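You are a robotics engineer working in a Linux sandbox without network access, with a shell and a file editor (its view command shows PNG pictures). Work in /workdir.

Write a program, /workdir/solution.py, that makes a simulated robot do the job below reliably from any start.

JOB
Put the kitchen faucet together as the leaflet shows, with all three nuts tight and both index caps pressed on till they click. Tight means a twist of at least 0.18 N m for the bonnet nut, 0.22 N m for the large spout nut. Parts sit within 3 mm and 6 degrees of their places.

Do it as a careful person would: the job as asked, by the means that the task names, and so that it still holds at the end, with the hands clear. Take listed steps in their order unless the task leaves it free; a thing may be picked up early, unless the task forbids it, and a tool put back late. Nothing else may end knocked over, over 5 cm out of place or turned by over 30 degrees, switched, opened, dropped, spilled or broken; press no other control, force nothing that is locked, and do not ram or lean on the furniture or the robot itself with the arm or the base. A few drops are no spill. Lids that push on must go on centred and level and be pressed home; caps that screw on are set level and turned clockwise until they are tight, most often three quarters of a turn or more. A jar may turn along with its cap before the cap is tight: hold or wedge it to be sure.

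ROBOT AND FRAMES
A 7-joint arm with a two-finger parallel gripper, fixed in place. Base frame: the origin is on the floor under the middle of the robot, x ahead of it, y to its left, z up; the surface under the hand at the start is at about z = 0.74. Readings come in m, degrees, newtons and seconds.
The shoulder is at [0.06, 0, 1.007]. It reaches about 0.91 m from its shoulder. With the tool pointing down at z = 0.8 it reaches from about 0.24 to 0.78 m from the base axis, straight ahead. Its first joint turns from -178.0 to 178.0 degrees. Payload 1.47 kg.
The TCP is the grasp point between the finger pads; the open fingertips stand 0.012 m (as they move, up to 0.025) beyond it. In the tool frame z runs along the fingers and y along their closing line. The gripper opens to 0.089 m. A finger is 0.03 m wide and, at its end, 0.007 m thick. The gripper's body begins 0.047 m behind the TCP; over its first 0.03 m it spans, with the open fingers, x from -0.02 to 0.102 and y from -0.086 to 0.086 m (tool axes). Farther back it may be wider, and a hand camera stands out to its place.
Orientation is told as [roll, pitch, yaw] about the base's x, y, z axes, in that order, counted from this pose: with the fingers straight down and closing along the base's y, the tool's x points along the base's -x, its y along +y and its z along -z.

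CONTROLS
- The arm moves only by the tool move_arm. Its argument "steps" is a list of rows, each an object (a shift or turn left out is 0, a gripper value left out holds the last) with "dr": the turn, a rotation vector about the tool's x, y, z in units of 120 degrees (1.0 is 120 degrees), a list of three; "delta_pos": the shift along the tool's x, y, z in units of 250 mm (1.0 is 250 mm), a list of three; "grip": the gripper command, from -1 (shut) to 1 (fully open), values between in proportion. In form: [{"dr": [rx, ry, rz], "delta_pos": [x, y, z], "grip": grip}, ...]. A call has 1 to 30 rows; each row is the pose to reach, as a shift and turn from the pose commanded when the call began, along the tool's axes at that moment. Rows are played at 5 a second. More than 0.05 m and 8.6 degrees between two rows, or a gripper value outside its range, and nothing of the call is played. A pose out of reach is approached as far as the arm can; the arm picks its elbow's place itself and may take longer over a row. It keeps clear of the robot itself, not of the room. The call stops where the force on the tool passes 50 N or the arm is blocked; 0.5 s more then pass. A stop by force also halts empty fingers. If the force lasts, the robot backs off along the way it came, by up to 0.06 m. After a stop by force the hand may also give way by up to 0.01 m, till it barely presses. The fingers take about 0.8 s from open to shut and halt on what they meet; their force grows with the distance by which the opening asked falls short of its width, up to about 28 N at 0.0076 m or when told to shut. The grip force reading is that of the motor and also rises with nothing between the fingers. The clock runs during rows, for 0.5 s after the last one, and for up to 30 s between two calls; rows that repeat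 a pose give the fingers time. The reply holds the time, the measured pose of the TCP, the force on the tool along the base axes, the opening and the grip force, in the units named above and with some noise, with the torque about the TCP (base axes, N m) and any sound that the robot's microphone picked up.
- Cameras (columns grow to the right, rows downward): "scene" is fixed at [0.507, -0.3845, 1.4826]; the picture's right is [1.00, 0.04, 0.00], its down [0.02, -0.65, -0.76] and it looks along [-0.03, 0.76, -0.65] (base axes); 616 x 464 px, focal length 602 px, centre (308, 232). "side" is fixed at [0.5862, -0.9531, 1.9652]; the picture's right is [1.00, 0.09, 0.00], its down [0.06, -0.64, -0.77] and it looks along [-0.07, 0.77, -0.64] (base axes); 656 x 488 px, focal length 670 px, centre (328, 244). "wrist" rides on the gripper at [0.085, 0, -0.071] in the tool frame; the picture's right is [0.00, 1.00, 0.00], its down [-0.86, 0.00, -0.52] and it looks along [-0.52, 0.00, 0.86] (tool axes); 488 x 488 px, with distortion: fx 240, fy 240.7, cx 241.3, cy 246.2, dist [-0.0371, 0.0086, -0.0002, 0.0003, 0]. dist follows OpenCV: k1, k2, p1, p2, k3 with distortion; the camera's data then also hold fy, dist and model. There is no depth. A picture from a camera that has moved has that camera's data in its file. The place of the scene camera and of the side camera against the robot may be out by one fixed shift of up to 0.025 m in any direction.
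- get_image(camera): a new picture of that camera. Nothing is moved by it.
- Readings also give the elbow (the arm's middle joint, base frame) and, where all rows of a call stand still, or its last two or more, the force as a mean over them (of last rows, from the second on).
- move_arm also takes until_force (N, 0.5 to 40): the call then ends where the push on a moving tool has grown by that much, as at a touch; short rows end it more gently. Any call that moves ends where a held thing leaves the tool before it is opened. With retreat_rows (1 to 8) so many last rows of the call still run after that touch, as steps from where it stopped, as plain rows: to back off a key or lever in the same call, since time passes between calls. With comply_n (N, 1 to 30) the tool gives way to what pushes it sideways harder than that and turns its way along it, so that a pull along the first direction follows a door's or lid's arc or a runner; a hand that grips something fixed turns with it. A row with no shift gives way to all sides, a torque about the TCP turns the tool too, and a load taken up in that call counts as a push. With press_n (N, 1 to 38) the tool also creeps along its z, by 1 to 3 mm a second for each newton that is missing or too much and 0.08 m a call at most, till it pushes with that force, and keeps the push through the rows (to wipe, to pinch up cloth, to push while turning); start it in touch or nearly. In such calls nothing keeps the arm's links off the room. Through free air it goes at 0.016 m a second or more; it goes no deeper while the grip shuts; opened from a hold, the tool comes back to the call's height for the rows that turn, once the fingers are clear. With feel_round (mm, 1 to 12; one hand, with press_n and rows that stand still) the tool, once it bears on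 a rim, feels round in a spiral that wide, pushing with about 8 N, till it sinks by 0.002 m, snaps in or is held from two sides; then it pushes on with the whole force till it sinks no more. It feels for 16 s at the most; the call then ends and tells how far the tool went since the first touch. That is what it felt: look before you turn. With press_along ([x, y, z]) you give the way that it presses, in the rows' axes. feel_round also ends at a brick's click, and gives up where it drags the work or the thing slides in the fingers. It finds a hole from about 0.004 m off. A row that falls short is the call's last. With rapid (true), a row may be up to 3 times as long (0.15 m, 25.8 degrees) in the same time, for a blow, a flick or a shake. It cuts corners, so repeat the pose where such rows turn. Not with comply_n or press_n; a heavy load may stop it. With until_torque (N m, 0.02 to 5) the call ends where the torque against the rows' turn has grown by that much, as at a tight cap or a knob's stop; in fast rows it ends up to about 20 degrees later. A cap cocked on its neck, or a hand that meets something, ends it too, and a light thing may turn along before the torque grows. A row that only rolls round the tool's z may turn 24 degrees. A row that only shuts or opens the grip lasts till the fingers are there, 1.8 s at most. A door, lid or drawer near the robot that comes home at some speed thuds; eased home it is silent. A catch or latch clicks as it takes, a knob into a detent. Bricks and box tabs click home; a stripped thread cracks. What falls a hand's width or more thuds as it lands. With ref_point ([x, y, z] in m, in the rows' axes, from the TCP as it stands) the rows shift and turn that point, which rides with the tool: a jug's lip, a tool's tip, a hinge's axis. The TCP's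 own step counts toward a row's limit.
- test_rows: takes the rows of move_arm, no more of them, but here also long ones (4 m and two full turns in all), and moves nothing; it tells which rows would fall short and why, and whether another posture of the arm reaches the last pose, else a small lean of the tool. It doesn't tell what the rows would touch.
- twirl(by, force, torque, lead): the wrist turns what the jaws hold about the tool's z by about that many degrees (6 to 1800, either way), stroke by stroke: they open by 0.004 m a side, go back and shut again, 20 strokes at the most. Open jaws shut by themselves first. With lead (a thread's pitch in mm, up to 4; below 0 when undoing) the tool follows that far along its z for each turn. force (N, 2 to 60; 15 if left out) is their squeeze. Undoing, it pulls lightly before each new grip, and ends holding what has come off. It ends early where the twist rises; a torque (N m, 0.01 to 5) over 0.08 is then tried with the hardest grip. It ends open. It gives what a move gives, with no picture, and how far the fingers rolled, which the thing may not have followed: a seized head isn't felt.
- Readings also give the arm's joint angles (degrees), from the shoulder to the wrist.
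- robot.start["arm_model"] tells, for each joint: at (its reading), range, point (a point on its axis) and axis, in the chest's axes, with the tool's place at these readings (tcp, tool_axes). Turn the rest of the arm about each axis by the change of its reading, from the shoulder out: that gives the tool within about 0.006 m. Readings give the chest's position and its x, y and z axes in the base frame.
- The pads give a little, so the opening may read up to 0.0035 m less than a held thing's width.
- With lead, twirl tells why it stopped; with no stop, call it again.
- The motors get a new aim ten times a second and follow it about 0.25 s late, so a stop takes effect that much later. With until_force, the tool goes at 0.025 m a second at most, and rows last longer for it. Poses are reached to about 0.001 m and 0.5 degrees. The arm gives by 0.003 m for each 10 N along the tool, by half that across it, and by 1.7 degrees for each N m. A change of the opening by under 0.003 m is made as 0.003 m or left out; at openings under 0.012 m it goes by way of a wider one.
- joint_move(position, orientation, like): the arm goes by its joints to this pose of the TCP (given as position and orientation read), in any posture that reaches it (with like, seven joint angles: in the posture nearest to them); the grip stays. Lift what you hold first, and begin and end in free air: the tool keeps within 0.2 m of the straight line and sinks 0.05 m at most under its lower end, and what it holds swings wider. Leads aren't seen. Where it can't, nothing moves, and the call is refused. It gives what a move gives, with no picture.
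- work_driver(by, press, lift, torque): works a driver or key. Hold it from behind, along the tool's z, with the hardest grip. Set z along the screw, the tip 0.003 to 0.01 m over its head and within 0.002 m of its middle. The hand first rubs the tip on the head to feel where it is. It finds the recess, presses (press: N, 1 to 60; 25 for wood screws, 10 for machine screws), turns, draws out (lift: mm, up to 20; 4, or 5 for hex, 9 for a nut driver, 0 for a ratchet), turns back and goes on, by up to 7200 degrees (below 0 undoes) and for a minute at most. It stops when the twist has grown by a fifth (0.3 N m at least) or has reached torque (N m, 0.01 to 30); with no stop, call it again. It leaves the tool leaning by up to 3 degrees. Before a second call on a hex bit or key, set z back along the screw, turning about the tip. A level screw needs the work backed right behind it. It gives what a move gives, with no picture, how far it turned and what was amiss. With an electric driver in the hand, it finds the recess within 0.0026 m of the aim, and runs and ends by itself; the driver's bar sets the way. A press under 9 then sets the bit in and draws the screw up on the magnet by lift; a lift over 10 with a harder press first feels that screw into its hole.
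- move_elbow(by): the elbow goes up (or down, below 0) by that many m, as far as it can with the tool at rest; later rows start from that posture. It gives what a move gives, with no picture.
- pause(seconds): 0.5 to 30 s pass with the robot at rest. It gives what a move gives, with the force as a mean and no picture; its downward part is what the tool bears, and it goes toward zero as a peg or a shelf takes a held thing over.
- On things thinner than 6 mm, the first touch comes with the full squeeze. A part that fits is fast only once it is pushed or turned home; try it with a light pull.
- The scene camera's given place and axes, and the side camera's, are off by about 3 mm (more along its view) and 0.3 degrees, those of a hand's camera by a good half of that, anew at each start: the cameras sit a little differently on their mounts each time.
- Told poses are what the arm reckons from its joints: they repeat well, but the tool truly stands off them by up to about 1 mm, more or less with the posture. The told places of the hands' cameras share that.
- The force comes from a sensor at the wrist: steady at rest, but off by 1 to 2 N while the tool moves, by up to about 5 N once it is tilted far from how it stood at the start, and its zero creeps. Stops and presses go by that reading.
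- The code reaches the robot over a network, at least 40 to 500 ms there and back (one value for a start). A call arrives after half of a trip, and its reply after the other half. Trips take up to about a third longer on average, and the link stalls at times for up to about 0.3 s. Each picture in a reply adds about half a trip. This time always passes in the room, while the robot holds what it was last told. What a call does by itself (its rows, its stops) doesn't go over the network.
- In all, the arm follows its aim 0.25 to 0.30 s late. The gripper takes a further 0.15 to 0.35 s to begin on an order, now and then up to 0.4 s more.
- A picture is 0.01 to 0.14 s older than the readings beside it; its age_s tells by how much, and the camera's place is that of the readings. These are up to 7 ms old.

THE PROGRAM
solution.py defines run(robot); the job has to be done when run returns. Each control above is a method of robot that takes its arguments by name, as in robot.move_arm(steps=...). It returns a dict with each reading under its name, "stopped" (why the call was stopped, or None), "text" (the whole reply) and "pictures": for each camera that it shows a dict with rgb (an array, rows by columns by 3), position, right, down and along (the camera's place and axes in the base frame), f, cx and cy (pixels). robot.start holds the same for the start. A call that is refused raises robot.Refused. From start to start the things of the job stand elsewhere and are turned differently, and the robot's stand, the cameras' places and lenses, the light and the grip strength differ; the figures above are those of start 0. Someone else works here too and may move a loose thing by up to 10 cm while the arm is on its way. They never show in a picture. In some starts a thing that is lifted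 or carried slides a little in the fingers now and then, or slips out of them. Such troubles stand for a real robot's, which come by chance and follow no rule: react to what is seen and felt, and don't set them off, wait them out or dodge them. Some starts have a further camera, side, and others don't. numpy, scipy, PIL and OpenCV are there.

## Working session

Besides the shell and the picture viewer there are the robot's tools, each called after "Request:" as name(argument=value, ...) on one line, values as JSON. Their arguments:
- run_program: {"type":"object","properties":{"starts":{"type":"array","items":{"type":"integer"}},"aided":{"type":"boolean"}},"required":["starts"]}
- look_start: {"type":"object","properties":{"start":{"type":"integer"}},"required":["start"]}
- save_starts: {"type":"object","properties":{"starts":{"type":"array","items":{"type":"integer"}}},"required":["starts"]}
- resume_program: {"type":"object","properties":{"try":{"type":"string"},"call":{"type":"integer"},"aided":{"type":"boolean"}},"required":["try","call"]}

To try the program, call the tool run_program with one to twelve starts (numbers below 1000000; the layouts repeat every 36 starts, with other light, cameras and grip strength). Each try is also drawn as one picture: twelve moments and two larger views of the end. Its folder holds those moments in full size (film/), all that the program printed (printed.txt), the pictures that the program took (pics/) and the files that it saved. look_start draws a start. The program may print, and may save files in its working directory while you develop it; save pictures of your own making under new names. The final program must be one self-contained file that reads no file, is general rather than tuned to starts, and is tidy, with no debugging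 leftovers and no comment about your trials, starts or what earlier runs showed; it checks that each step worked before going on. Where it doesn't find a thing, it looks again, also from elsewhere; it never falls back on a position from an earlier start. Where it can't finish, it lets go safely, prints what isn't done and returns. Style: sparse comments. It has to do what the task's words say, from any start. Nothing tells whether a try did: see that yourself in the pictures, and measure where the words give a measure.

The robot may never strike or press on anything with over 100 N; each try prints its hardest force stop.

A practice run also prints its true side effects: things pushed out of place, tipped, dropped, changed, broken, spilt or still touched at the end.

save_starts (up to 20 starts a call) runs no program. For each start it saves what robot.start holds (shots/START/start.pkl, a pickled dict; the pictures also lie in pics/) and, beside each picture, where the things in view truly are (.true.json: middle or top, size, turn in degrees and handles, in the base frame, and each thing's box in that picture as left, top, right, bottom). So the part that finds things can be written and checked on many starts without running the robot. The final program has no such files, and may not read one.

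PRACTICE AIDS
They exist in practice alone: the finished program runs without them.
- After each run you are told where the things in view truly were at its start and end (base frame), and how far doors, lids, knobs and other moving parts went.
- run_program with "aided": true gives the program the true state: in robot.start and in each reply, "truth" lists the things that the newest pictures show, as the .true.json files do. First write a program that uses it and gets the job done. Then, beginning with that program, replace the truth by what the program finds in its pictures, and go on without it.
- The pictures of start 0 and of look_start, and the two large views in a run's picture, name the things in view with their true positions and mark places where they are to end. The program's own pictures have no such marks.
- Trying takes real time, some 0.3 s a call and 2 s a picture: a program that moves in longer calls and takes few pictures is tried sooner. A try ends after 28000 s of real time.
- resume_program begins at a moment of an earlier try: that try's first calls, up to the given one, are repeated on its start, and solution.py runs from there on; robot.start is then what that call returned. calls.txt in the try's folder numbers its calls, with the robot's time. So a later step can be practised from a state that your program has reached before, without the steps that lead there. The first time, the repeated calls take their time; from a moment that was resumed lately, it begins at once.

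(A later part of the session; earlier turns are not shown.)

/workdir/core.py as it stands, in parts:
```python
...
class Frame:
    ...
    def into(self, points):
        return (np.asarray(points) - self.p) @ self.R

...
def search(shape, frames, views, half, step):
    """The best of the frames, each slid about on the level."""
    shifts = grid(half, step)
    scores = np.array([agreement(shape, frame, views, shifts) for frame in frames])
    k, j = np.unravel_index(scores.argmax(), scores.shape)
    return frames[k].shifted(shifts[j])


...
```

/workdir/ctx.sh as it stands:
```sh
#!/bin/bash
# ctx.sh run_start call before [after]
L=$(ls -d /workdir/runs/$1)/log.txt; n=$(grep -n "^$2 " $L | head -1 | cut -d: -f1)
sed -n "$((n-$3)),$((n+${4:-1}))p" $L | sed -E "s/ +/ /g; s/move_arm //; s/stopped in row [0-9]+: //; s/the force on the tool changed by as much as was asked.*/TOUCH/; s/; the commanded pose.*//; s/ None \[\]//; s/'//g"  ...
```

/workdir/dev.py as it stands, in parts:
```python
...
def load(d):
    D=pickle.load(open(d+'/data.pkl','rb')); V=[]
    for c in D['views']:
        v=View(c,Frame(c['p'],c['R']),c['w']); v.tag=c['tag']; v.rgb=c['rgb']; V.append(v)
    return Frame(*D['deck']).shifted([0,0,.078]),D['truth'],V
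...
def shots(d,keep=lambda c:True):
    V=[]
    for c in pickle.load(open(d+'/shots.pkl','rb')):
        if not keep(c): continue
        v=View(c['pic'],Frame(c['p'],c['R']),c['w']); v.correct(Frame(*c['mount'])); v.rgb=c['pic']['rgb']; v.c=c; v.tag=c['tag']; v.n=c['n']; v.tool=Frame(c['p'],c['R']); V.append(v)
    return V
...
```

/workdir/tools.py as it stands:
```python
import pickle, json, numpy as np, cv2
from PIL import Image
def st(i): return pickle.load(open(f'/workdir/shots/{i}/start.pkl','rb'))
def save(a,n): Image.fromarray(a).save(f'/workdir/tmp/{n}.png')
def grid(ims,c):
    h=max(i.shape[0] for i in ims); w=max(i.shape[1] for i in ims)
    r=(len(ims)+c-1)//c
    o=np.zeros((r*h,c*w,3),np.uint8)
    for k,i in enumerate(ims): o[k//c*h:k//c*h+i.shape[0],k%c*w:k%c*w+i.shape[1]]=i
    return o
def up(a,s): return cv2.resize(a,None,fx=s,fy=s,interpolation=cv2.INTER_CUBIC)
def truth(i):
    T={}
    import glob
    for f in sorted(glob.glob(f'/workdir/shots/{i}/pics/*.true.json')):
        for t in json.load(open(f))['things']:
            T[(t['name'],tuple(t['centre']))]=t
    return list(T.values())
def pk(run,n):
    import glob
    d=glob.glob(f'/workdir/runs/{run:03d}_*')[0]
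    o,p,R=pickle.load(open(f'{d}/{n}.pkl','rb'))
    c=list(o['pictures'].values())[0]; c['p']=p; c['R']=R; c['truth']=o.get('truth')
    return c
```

```bash
cd /workdir; grep -n "stopped" runs/034_start235/log.txt | grep -v "as was asked" | cut -c1-300 | head; ./ctx.sh 034_start235 471 22 14
```

```text
78:62 move_arm 10 {'press_n': 26, 'feel_round': 3} t142.5 [0.5739 0.3657 0.858 ] [   1.     0.9 -144.6] F [ 0.3 -0.4 -0.4] T [ 0.12 -0.04  0.01] w 0.008 stopped in row 10: it sank and bears again, or is held from two sides; the commanded pose is now the measured one []
87:69 move_arm 14 {'press_n': 16, 'comply_n': 2} t151.9 [0.5765 0.3667 0.8929] [   0.     0.3 -149.9] F [ 0.5 -0.4  0.4] T [0.09 0.01 0.  ] w 0.0 stopped in row 4: the force on the tool passed its limit at 50 N (the readings are from after the stop); the commanded pose is now the measured one []
116:89 move_arm 10 {'press_n': 26, 'feel_round': 3} t191.3 [0.7186 0.2203 0.8574] [  -0.7    1.4 -160.9] F [ 0.5 -0.5  0.3] T [ 0.1  -0.03 -0.01] w 0.008 stopped in row 10: it sank and bears again, or is held from two sides; the commanded pose is now the measured one []
186:139 move_arm 10 {'press_n': 3, 'feel_round': 3} t276.1 [0.6457 0.2922 0.8441] [  -0.3    0.2 -153.6] F [0.5 0.2 1.2] T [ 0.14 -0.05 -0.02] w 0.0328 stopped in row 10: it sank and bears again, or is held from two sides; the commanded pose is now the measured one []
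224:166 move_arm 10 {'press_n': 8, 'feel_round': 3} t323.7 [0.5748 0.3648 0.8419] [  -0.4    0.4 -144.3] F [-0.5  0.   0.3] T [ 0.08 -0.08  0.  ] w 0.0367 stopped in row 10: it sank and bears again, or is held from two sides; the commanded pose is now the measured one []
322:262 move_arm 8 {'until_torque': 0.15} t495.5 [0.5753 0.3656 0.8386] [   0.2    0.2 -144.2] F [-1.2 -0.4  1.1] T [-0.09  0.21 -0.12] w 0.0367 stopped in row 8: the torque grew by the amount asked; the commanded pose is now the measured one []
485:413 move_arm 8 {'until_torque': 0.15} t737.7 [0.7181 0.2214 0.8374] [  -0.1   -0.2 -160.4] F [-0.5 -2.3  0.7] T [ 0.07 -0.09 -0.01] w 0.0367 stopped in row 8: the torque grew by the amount asked; the commanded pose is now the measured one []
550:469 move_arm 9 {} t801.2 [0.6466 0.198  0.8641] [   0.1    0.1 -171.2] F [-0.9 -0.5 -0.2] T [ 0.06 -0.11 -0.01] w 0.0265 stopped in row 6: the held thing left the tool; the commanded pose is now the measured one ['heard: thud']
703:605 move_arm 8 {'until_torque': 0.15} t1054.8 [0.6472 0.2934 0.8365] [   0.     0.2 -147.7] F [-0.9 -1.2  0.5] T [ 0.27 -0.5  -0.33] w 0.0447 stopped in row 8: the torque grew by the amount asked; the commanded pose is now the measured one []
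792:673 move_arm 10 {'press_n': 10, 'feel_round': 3} t1151.4 [0.7179 0.2206 0.8628] [  -0.3   20.1 -161.4] F [-2.1 -0.6  0.1] T [ 0.06 -0.13  0.01] w 0.0447 stopped in row 10: it sank and bears again, or is held from two sides; the commanded pose is now the measured one []
 > assemble large nut middle #456 t784
 > fetch large nut middle #456 t784
 > pick large nut middle #456 t784
457 1 {} t785.5 [0.7174 0.2212 0.9063] [ 0. -0.1 -176. ] F [-0.3 -0.7 -0.3] T [ 0.1 -0.03 0. ] w 0.0693
458 2 {} t786.6 [0.6906 0.1843 0.9046] [ 0. 0. 175.6] F [-0.8 -1. -0.6] T [ 0.15 -0.09 0. ] w 0.0693
459 4 {} t788.2 [0.6266 0.0965 0.8461] [ 0.1 0. 171.6] F [-0.3 -0.7 -0.2] T [ 0.1 -0.01 0. ] w 0.0693
 > spot_again large nut #459 t788
460 get_image {camera: wrist}
461 2 {} t789.6 [0.6265 0.0969 0.846 ] [ -0.4 0. 170.7] F [-0.7 -0.7 -0.2] T [ 0.1 -0.08 -0.01] w 0.0693
462 4 {until_force: 6} t792.5 [0.6268 0.096 0.7931] [ 0.2 -0.1 170.7] F [-0.2 -0.7 -0.2] T [ 0.1 -0.02 0. ] w 0.0693
 > still_there large nut #462 t792
463 get_image {camera: wrist}
464 3 {until_force: 5} t794.6 [0.6276 0.0965 0.7671] [ 0.2 0. 170.2] F [-0.5 -0.8 -0.2] T [ 0.11 -0.06 0.01] w 0.0693
465 2 {} t795.6 [0.6275 0.0966 0.7664] [ -0.4 0. 170.7] F [-0.7 -0.6 -0.2] T [ 0.09 -0.09 -0.01] w 0.0693
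 > still_there large nut #465 t796
466 get_image {camera: wrist}
 take large nut 0 tilt 0 [0.045 0.052]
467 1 {} t797.8 [0.6275 0.0964 0.7665] [ -0.4 0. 170.7] F [-0.9 -0.5 -0.2] T [ 0.08 -0.12 0. ] w 0.0447
468 5 {} t799.4 [0.6269 0.0966 0.8457] [ 0.1 0.2 170.7] F [-0.7 -0.8 -0.7] T [ 0.11 -0.08 0. ] w 0.0447
 > insert middle #468 t799
469 9 {} t801.2 [0.6466 0.198 0.8641] [ 0.1 0.1 -171.2] F [-0.9 -0.5 -0.2] T [ 0.06 -0.11 -0.01] w 0.0265 the held thing left the tool
470 pause 0 {seconds: 0.5} t802.2 [0.6467 0.198 0.8641] [ 0. 0.1 -171.3] F [-0.5 -0.7 0. ] T [ 0.1 -0.05 -0.01] w 0.0
471 pause 0 {seconds: 0.5} t803.3 [0.6466 0.1979 0.864 ] [ 0. 0.1 -171.3] F [-0.5 -1. -0.1] T [ 0.14 -0.06 -0.01] w 0.0
 ! insert the large nut slipped out of the fingers
 > recover #471 t803
 > free_hand #471 t803
472 pause 0 {seconds: 0.5} t804.4 [0.6467 0.198 0.8641] [ 0. 0.1 -171.3] F [-0.5 -0.7 -0.1] T [ 0.09 -0.07 -0.01] w 0.0
473 4 {} t805.8 [0.6465 0.1985 0.9254] [ 0. 0.1 -171.3] F [-0.6 -0.7 -0.1] T [ 0.09 -0.06 0. ] w 0.0
 > survey #473 t806
474 1 {} t807.7 [0.6465 0.1984 0.9251] [ 0. 0.1 -171.3] F [-0.5 -0.7 0.1] T [ 0.1 -0.06 0. ] w 0.0887
475 10 {} t810.3 [0.3517 0.3907 1.0511] [ 0.2 10. -126.8] F [-0.9 -0.9 0. ] T [ 0.12 -0.12 0.01] w 0.0887
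476 get_image {camera: wrist}
477 4 {} t812.7 [0.4325 0.491 1.0452] [ -0.2 19.9 -127.2] F [-0.7 -0.9 -0.3] T [ 0.13 -0.09 -0.01] w 0.0887
478 get_image {camera: wrist}
479 13 {} t816.1 [0.4872 0.4618 1.0444] [ -0.2 20. 145.7] F [-0.1 -0.7 0. ] T [0.08 0.01 0.03] w 0.0887
480 get_image {camera: wrist}
481 10 {} t819.7 [0.5359 0.1955 1.052 ] [ 0.2 10. -158. ] F [-0.6 -0.8 0. ] T [ 0.11 -0.07 0.02] w 0.0887
```

```bash
cd /workdir && ./ctx.sh 034_start235 69 16 8; sed -n 1,90p src/e_arm.py; grep -n "Fit(" src/g_plan.py; grep -h "passed its limit" runs/0{24,25,28,33,34}_*/log.txt | cut -c1-150
```

```text
 > insert hot #56 t123
57 8 {} t125.0 [0.5709 0.3511 0.8982] [ 0. 0.1 -145.4] F [ 0.1 -0.6 -0.6] T [0.1 0.01 0.01] w 0.008
58 1 {} t126.0 [0.5758 0.3657 0.8974] [ 0. 0. -144.9] F [ 0.2 -0.3 -0.6] T [0.04 0.03 0. ] w 0.008
59 get_image {camera: wrist}
 > sink #59 t126
60 2 {until_force: 6} t127.5 [0.5743 0.366 0.8859] [ 0. -0.1 -144.4] F [-0.1 -0.5 -0.7] T [ 0.08 -0.02 0.02] w 0.008
61 3 {until_force: 2.5} t128.8 [0.575 0.3659 0.8794] [ 0.1 0. -144.4] F [ 0.2 -0.5 0.1] T [ 0.04 0.01 -0.01] w 0.008 TOUCH
62 10 {press_n: 26, feel_round: 3} t142.5 [0.5739 0.3657 0.858 ] [ 1. 0.9 -144.6] F [ 0.3 -0.4 -0.4] T [ 0.12 -0.04 0.01] w 0.008 it sank and bears again, or is held from two sides
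 > release #62 t142
63 1 {} t143.7 [0.5739 0.3657 0.858 ] [ 1. 0.9 -144.7] F [-0.1 -0.8 -0.5] T [ 0.11 -0.01 0. ] w 0.0235
64 3 {} t145.1 [0.5742 0.3663 0.9081] [ 0. 0.8 -144.6] F [ 0.1 -0.7 -0.6] T [0.11 0.01 0. ] w 0.0235
 > press_home hot cartridge #64 t145
65 1 {} t146.6 [0.5745 0.3665 0.907 ] [ 0. 0.8 -144.6] F [ 0.1 -0.9 -0.5] T [0.14 0.03 0. ] w 0.0
66 1 {} t147.6 [0.574 0.3649 0.923 ] [ 0.1 -0.1 -150. ] F [ 0.1 -0.2 -0.4] T [0.02 0.02 0. ] w 0.0
67 3 {until_force: 6} t149.3 [0.5747 0.3666 0.9008] [ 0.1 -0.1 -149.9] F [-0.4 -0.6 -0.6] T [ 0.08 -0.06 0.01] w 0.0
68 2 {until_force: 3} t150.6 [0.5746 0.3658 0.8926] [ 0. 0.1 -150. ] F [-0.4 -0.6 0.7] T [ 0.08 -0.04 0.01] w 0.0 TOUCH
69 14 {press_n: 16, comply_n: 2} t151.9 [0.5765 0.3667 0.8929] [ 0. 0.3 -149.9] F [ 0.5 -0.4 0.4] T [0.09 0.01 0. ] w 0.0 the force on the tool passed its limit at 50 N (the readings are fro
70 14 {press_n: 26, comply_n: 2} t155.3 [0.5763 0.3668 0.8927] [ -0.2 1.9 -149.9] F [ 0.1 -0.4 24.8] T [0.1 0. 0. ] w 0.0
71 8 {press_n: 1, comply_n: 1} t157.6 [0.573 0.3644 0.8925] [ 0. 0.2 -149.9] F [ 0.2 -0.7 2.4] T [0.08 0. 0. ] w 0.0
72 3 {} t158.8 [0.5741 0.3657 0.9273] [ 0. 0.2 -149.9] F [-0.1 -0.6 -0.3] T [ 0.1 -0.01 0. ] w 0.0
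 > assemble cold cartridge cold #72 t159
 > fetch cold cartridge cold #72 t159
 > pick cold cartridge cold #72 t159
73 1 {} t160.6 [0.5743 0.3657 0.9272] [ -0.3 -0.2 -149.9] F [-0.2 -0.6 -0.4] T [ 0.09 -0.02 0. ] w 0.032
74 4 {} t162.1 [0.4918 0.2714 0.8838] [ 0. 0.4 -144.9] F [-0.1 -0.5 -0.4] T [ 0.07 0. -0.01] w 0.032


# ---------------------------------------------------------------- the arm

class Arm:
    """Tool frames here include the offset between the arm's readings and the hand camera's."""

    def __init__(self, robot):
        self.robot, self.sounds = robot, []
        self.offset, self.offsets = np.zeros(3), []
        self.note(robot.start)

    def note(self, reply):
        turn = Rotation.from_euler('xyz', reply['orientation'], degrees=True).as_matrix()
        self.tool = Frame(reply['position'] + self.offset, turn @ TOOL_AT_ZERO)
        self.force, self.torque = np.array(reply['force']), np.array(reply['ft_torque'])
        self.width, self.joints = reply['width'], np.array(reply['joint angles'])
        self.elbow, self.stopped, self.text = np.array(reply['elbow']), reply['stopped'], reply['text']
        self.sounds += [row for row in self.text.splitlines() if row.startswith('heard')]

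    @property
    def pose(self):
        return pose_near(self.tool)

    def play(self, frames, **options):
        """Passes through tool frames until they are done or the arm is stopped."""
        for first in range(0, len(frames), 30):
            rows = []
            for frame in frames[first:first + 30]:
                step = self.tool.inverse() @ frame
                rows.append({'delta_pos': (step.p / 0.25).tolist(),
                             'dr': (Rotation.from_matrix(step.R).as_rotvec(degrees=True) / 120).tolist()})
            self.note(self.robot.move_arm(steps=rows, **options))
            if self.stopped or 'out of reach' in self.text:
                break

    def glide(self, goal, step=0.02, **options):
        """Goes straight to a tool frame."""
        shift = goal.p - self.tool.p
        turn = Rotation.from_matrix(goal.R @ self.tool.R.T).as_rotvec(degrees=True)
        n = int(max(np.linalg.norm(shift) / step, np.linalg.norm(turn) / 6)) + 1
        frames = [Frame(self.tool.p + shift * k / n, spin(turn, k / n) @ self.tool.R) for k in range(1, n + 1)]
        self.play(frames + frames[-1:], **options)

    def turn(self, centre, degrees, **options):
        """Turns clockwise about an upright axis."""
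        angles = np.linspace(0, degrees, int(abs(degrees) / 7.6) + 2)[1:]
        self.play([self.tool.turned(spin(UP, -angle), centre) for angle in angles], **options)

    def follow(self, path, pace=1.0):
        for goal in path:
            self.play([tool_at(pose) for pose in between(self.pose, goal, 0.04 * pace, 7.0)[1:]])
            if self.stopped:
                raise Failed(f'the arm was stopped: {self.stopped}')
            if np.linalg.norm(self.tool.p - goal[:3]) > 0.006 or np.abs(self.pose - goal)[3:].max() > 3:
                raise Failed('the arm fell short')

    def grip(self, width):
        self.note(self.robot.move_arm(steps=[{'grip': float(np.clip(2 * width / OPEN - 1, -1, 1))}]))

    def press(self, force, rows=10, **options):
        down = (-UP @ self.tool.R).tolist()
        self.note(self.robot.move_arm(steps=[{}] * rows, press_n=force, press_along=down, **options))

    def ease(self):
        if self.force[2] > 3:
            self.press(1, 8, comply_n=1)

    def rest(self):
        self.note(self.robot.pause(seconds=0.5))

    def raise_elbow(self):
        sag = elbow_and_wrist(self.pose[None])[0][0, 2] - self.elbow[2]
        if sag > 0.02:
            self.note(self.robot.move_elbow(by=float(sag)))

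    def unwind(self, pose):
        tool = tool_at(pose)
        radial = heading(tool.p - SHOULDER)
        angles = Rotation.from_matrix(tool.R @ TOOL_AT_ZERO).as_euler('xyz', degrees=True)
        like = [float(radial), 0, 0, 110, 0, 80, float(radial - pose[3])]
        self.note(self.robot.joint_move(position=tool.p.tolist(), orientation=angles.tolist(), like=like))

    def picture(self):
        picture = self.robot.get_image(camera='wrist')['pictures']['wrist']
        told = self.tool.shifted(-self.offset)
        self.offsets.append(picture['position'] - told.out(EYE))
        self.offset = np.median(self.offsets, axis=0)
        self.tool = told.shifted(self.offset)
        return picture
17:CARTRIDGE_FIT = Fit(0.008, hold=0.055, lowest=0.038, entry=0.0, seat=-0.024, push=26, probe=0.0)
18:CAP_FIT = Fit(0.019, hold=0.008, lowest=0.002, entry=0.050, seat=0.040, push=8, probe=0.0)
20:        BUSHING: Fit(0.0335, hold=0.0275, lowest=0.0232, entry=0.0, seat=-0.022, push=16, probe=0.019),
21:        BONNET_NUT: Fit(0.037, hold=0.012, lowest=0.0025, entry=0.050, seat=-0.004, push=8),
22:        LARGE_NUT: Fit(0.045, hold=0.011, lowest=0.0025, entry=0.010, seat=-0.004, push=8),
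23:        KNOB: Fit(0.046, hold=0.012, lowest=0.0025, entry=0.050, seat=0.015, push=10, probe=0.02)}
69 move_arm 14 {'press_n': 16, 'comply_n': 2} t151.9 [0.5765 0.3667 0.8929] [   0.     0.3 -149.9] F [ 0.5 -0.4  0.4] T [0.09 0.01 0.  ] w 0.0 stopped
```

```bash
cd /workdir && cat > t78.py <<'E'
import glob,re,numpy as np,pickle
from dev import *
for d in sorted(glob.glob('runs/0*_start*')):
    try: L=open(d+'/log.txt').read().splitlines()
    except: continue
    if any(l.startswith('DROP') for l in L) or int(d[5:8])<15: continue
    ev=[i for i,l in enumerate(L) if 'slipped out' in l and '!' in l]
    if not ev: continue
    S=pickle.load(open(d+'/shots.pkl','rb')); dk=[c['deck'] for c in S if c.get('deck')]
    if not dk: continue
    deck=Frame(*dk[-1])
    for i in ev:
        rows=[l for l in L[:i] if re.match(r'\d+ (move_arm|pause)',l)]
        k=max(j for j,l in enumerate(rows) if float(re.search(r' w ([\d.]+)',l)[1])>0.007 and 'left the tool' not in l)
        r=rows[k+1]; p=np.array(re.search(r't[\d.]+ \[([^\]]+)\]',r)[1].split(),float); n=int(r.split()[0])
        name=re.search(r'the (.*) slipped',L[i])[1]
        later=[c for c in S if c['n']>n+2][:7]
        key={'large nut':'large spout nut','knob':'faucet knob','bushing':'spout bushing','hot cap':'hot index cap','cold cap':'cold index cap'}.get(name,name)
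        T={}
        for c in later:
            for t in c['truth'] or []:
                if t['name']==key: T[tuple(np.round(t['centre'],2))]=((deck.into(t['centre'])*1e3+[0,0,78]).round().astype(int).tolist(),round(t['tilt']))
        print(d[5:],name,L[i].split()[1],'#',n,'tcp',(deck.into(p)*1e3+[0,0,78]).round().astype(int),'->',[v for v in T.values() if not(abs(v[0][1])<3 and v[0][2]>70)],flush=True)
    del S
E
timeout 570 python t78.py
```

```text
015_start0 large nut pick # 466 tcp [ -63 -129  106] -> [([-62, -127, 10], 0)]
015_start0 large nut assemble # 466 tcp [ -63 -129  106] -> [([-62, -127, 10], 0)]
019_start42 hot cartridge pick # 39 tcp [-105 -131  136] -> [([-105, -132, 35], 0)]
019_start42 cold cap recover # 687 tcp [102   1 170] -> [([1848, -1374, -733], 90)]
020_start20 large nut pick # 416 tcp [ 127 -142  106] -> [([135, -128, 10], 0)]
020_start23 cold cap pick # 633 tcp [   4 -146   92] -> [([1, -114, 7], 180)]
020_start27 bonnet nut insert # 118 tcp [-34 -77 142] -> [([-216, -153, 11], 0), ([-21, -105, 11], 0)]
020_start27 knob insert # 604 tcp [-136   -8  169] -> [([-179, -10, 14], 171), ([209, 11, 11], 0)]
020_start27 knob set_down # 725 tcp [  30 -114  115] -> [([-306, -429, -729], 180)]
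024_start102 knob pick # 557 tcp [-103 -119  106] -> [([-104, -123, 12], 0), ([136, -88, 12], 0)]
024_start103 hot cartridge pick # 45 tcp [ -76 -187  130] -> [([-79, -197, 37], 0)]
024_start103 knob insert # 633 tcp [-304  -90  122] -> [([-359, -114, 87], 0), ([276, -163, 12], 0)]
024_start103 cold cap insert # 783 tcp [174 -50 179] -> [([90, -154, 9], 90)]
024_start105 hot cartridge pick # 44 tcp [-234  -14  136] -> [([-236, -18, 35], 0)]
024_start105 hot cartridge insert # 81 tcp [-148   -7  156] -> [([-202, -44, 13], 81)]
024_start107 knob insert # 587 tcp [ -41 -115  132] -> [([-208, -186, 11], 0), ([-34, -150, 11], 0)]
024_start107 cold cap insert # 705 tcp [ 213 -150  154] -> [([304, -47, 8], 90)]
024_start130 knob pick # 623 tcp [172 -79 108] -> [([168, -76, 12], 0)]
028_start203 knob insert # 646 tcp [-171  -87  135] -> [([-203, -85, 22], 90)]
028_start203 hot cap insert # 735 tcp [ 175 -144  158] -> [([260, -119, 7], 0)]
028_start209 bonnet nut pick # 161 tcp [  58 -184  104] -> [([48, -178, 12], 0), ([214, 28, 12], 0)]
028_start213 hot cartridge pick # 52 tcp [-234  -14  144] -> [([-213, -26, 13], 81)]
028_start213 bonnet nut insert # 347 tcp [127 -36 163] -> [([138, -86, 17], 90)]
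033_start215 knob insert # 670 tcp [ -77 -101  127] -> [([-99, -95, 22], 90)]
033_start215 cold cap insert # 827 tcp [175 -82 162] -> [([236, -126, 7], 180)]
034_start227 bonnet nut pick # 136 tcp [ -79 -139  106] -> [([-79, -137, 11], 0), ([198, -61, 11], 0)]
034_start227 cold cap pick # 690 tcp [310 115  93] -> [([307, 123, 8], 88)]
034_start228 knob pick # 574 tcp [-258 -162  106] -> [([-263, -163, 11], 0), ([204, -80, 11], 0)]
034_start230 knob pick # 600 tcp [-305 -170  106] -> [([-300, -169, 12], 0)]
034_start235 large nut insert # 469 tcp [ 67 -69 124] -> [([89, -103, 11], 0)]
```

```bash
cd /workdir && sed -n 1,59p src/f_bench.py; sed -n 196,245p src/f_bench.py
```

```text
# ---------------------------------------------------------------- what lies where

UPRIGHT, LYING, INVERTED = WAYS = range(3)
TABLE = 0.44, 0.25


class Part:
    def __init__(self, shape, frame, score=0.0):
        self.shape, self.frame, self.score = shape, frame, score
        self.port, self.turned, self.sure = None, 0.0, False

    @property
    def loose(self):
        return self.port is None and self.shape is not SPOUT

    @property
    def spot(self):
        return self.frame.out(UP * self.shape.band_level)

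    @property
    def way(self):
        return int(np.searchsorted([35, 145], lean(self.frame.axis)))

    @property
    def lying(self):
        return self.way == LYING


def rest_frames(shape, tilt, point, level):
    """The frames in which a part can touch a surface at that tilt, with its coloured band over the point."""
    turns = spin(UP, np.arange(0, 360 if tilt % 180 else 60 if shape.hexagon else 1, 15)) @ spin([0, 1, 0], tilt)
    return [Frame(np.r_[point[:2] - R[:2, 2] * shape.band_level, level + shape.drop(R)], R) for R in turns]


class Bench:
    CELL = 0.0025

    def __init__(self, deck, views):
        self.spout = Part(SPOUT, None)
        self.fixtures, self.parts = {DECK: deck}, [self.spout]
        self.fallen, self.blocked, self.inspected = set(), [], []
        self.ticks = np.arange(-0.5, 0.5, self.CELL), np.arange(-0.3, 0.28, self.CELL)
        bare = self.cells(0)[30:90:3, 80:320:3].reshape(-1, 3)
        wood = np.log(np.concatenate([view.at(view.image, view.pixels(bare[view.sees(bare)])) for view in views]) + 8)
        self.wood = np.median(wood, axis=0)
        self.wood_tint = np.median(wood[:, :2] - wood[:, 1:], axis=0)

    @property
    def deck(self):
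        return self.fixtures[DECK]

    @property
    def level(self):
        return self.deck.p[2] - DECK.height

    def port(self, name):
        return self.deck.out([DECK.ports[name][0], 0, 0])

    def close_reading(self, shape, point, views):
        """From close views, also tells which end of a part is which and whether it leans on something."""
        def fit(tilt):
            return self.reading(shape, rest_frames(shape, tilt, point, self.level), views).frame

        def worth(frame, trust):
            frame = refine(shape, frame, views, freedoms(0.002, 0.002, 0.0015, yaw=3), (2, 1.5))
            return trust * support(shape, frame, views) + 25 * hollowness(shape, frame, views)

        lying = fit(shape.side_lean)
        reversed_ = self.reading(shape, [lying.turned(spin(UP, 180), lying.p)], views, 0.0036).frame
        rivals = [(fit(0), 1.05), (fit(180), 1), (lying, 1), (reversed_, 1)]
        rivals += [(refine(shape, fit(tilt), views, freedoms(0.004, 0.004, 0.003, 6, 6, 6), (4, 3, 2, 1.5)), 0.8)
                   for tilt in (20, 45, 65, 100, 115, 135, 160)]
        frame = max(rivals, key=lambda rival: worth(*rival))[0]
        return Part(shape, frame, self.likeness(shape, frame, views))

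    def has_room(self, part):
        return all(np.linalg.norm(part.frame.p - other.frame.p) > 0.8 * (part.shape.radius + other.shape.radius)
                   for other in self.parts if other.loose)

    def missing(self):
        """The kinds of the parts that are neither fitted nor known to lie somewhere."""
        shapes = [shape for shape, _ in STEPS]
        for part in self.parts:
            shapes.remove(part.shape)
        return shapes

    def find_parts(self, views):
        """Lists the loose parts anew; returns the doubtful readings, the least inspected and likeliest first."""
        former = [Part(part.shape, part.frame, 0.4) for part in self.parts if part.loose and part.frame]
        self.parts = [part for part in self.parts if not part.loose]
        views, kinds = [self.unhidden(view) for view in views], self.missing()
        spots = self.spots(views)
        for ways in (UPRIGHT, INVERTED), WAYS:
            readings = []
            for colour, point in spots:
                facing = sorted((view for view in views if view.sees(point)), key=lambda view: np.linalg.norm(view.camera.p - point))
                alike = [shape for shape in dict.fromkeys(kinds) if shape.hue == colour]
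                if alike and all(np.linalg.norm((point - part.frame.p)[:2]) > part.shape.radius + 0.006 for part in self.parts if part.loose):
                    readings.append(self.best_reading(alike, point, facing[:3], ways))
            readings.sort(key=lambda part: -part.score)
            for part in readings:
                if part.score > 0.58 and part.shape in self.missing() and self.has_room(part):
                    part.sure = part.way == UPRIGHT and part.shape not in self.fallen
                    self.parts.append(part)
            kinds = self.missing()
        doubtful = [part for part in readings + former if part.score > 0.12 and self.has_room(part)]
        return sorted(doubtful, key=lambda part: sum(np.linalg.norm(part.spot - spot) < 0.02 for spot in self.inspected) - part.score)
```

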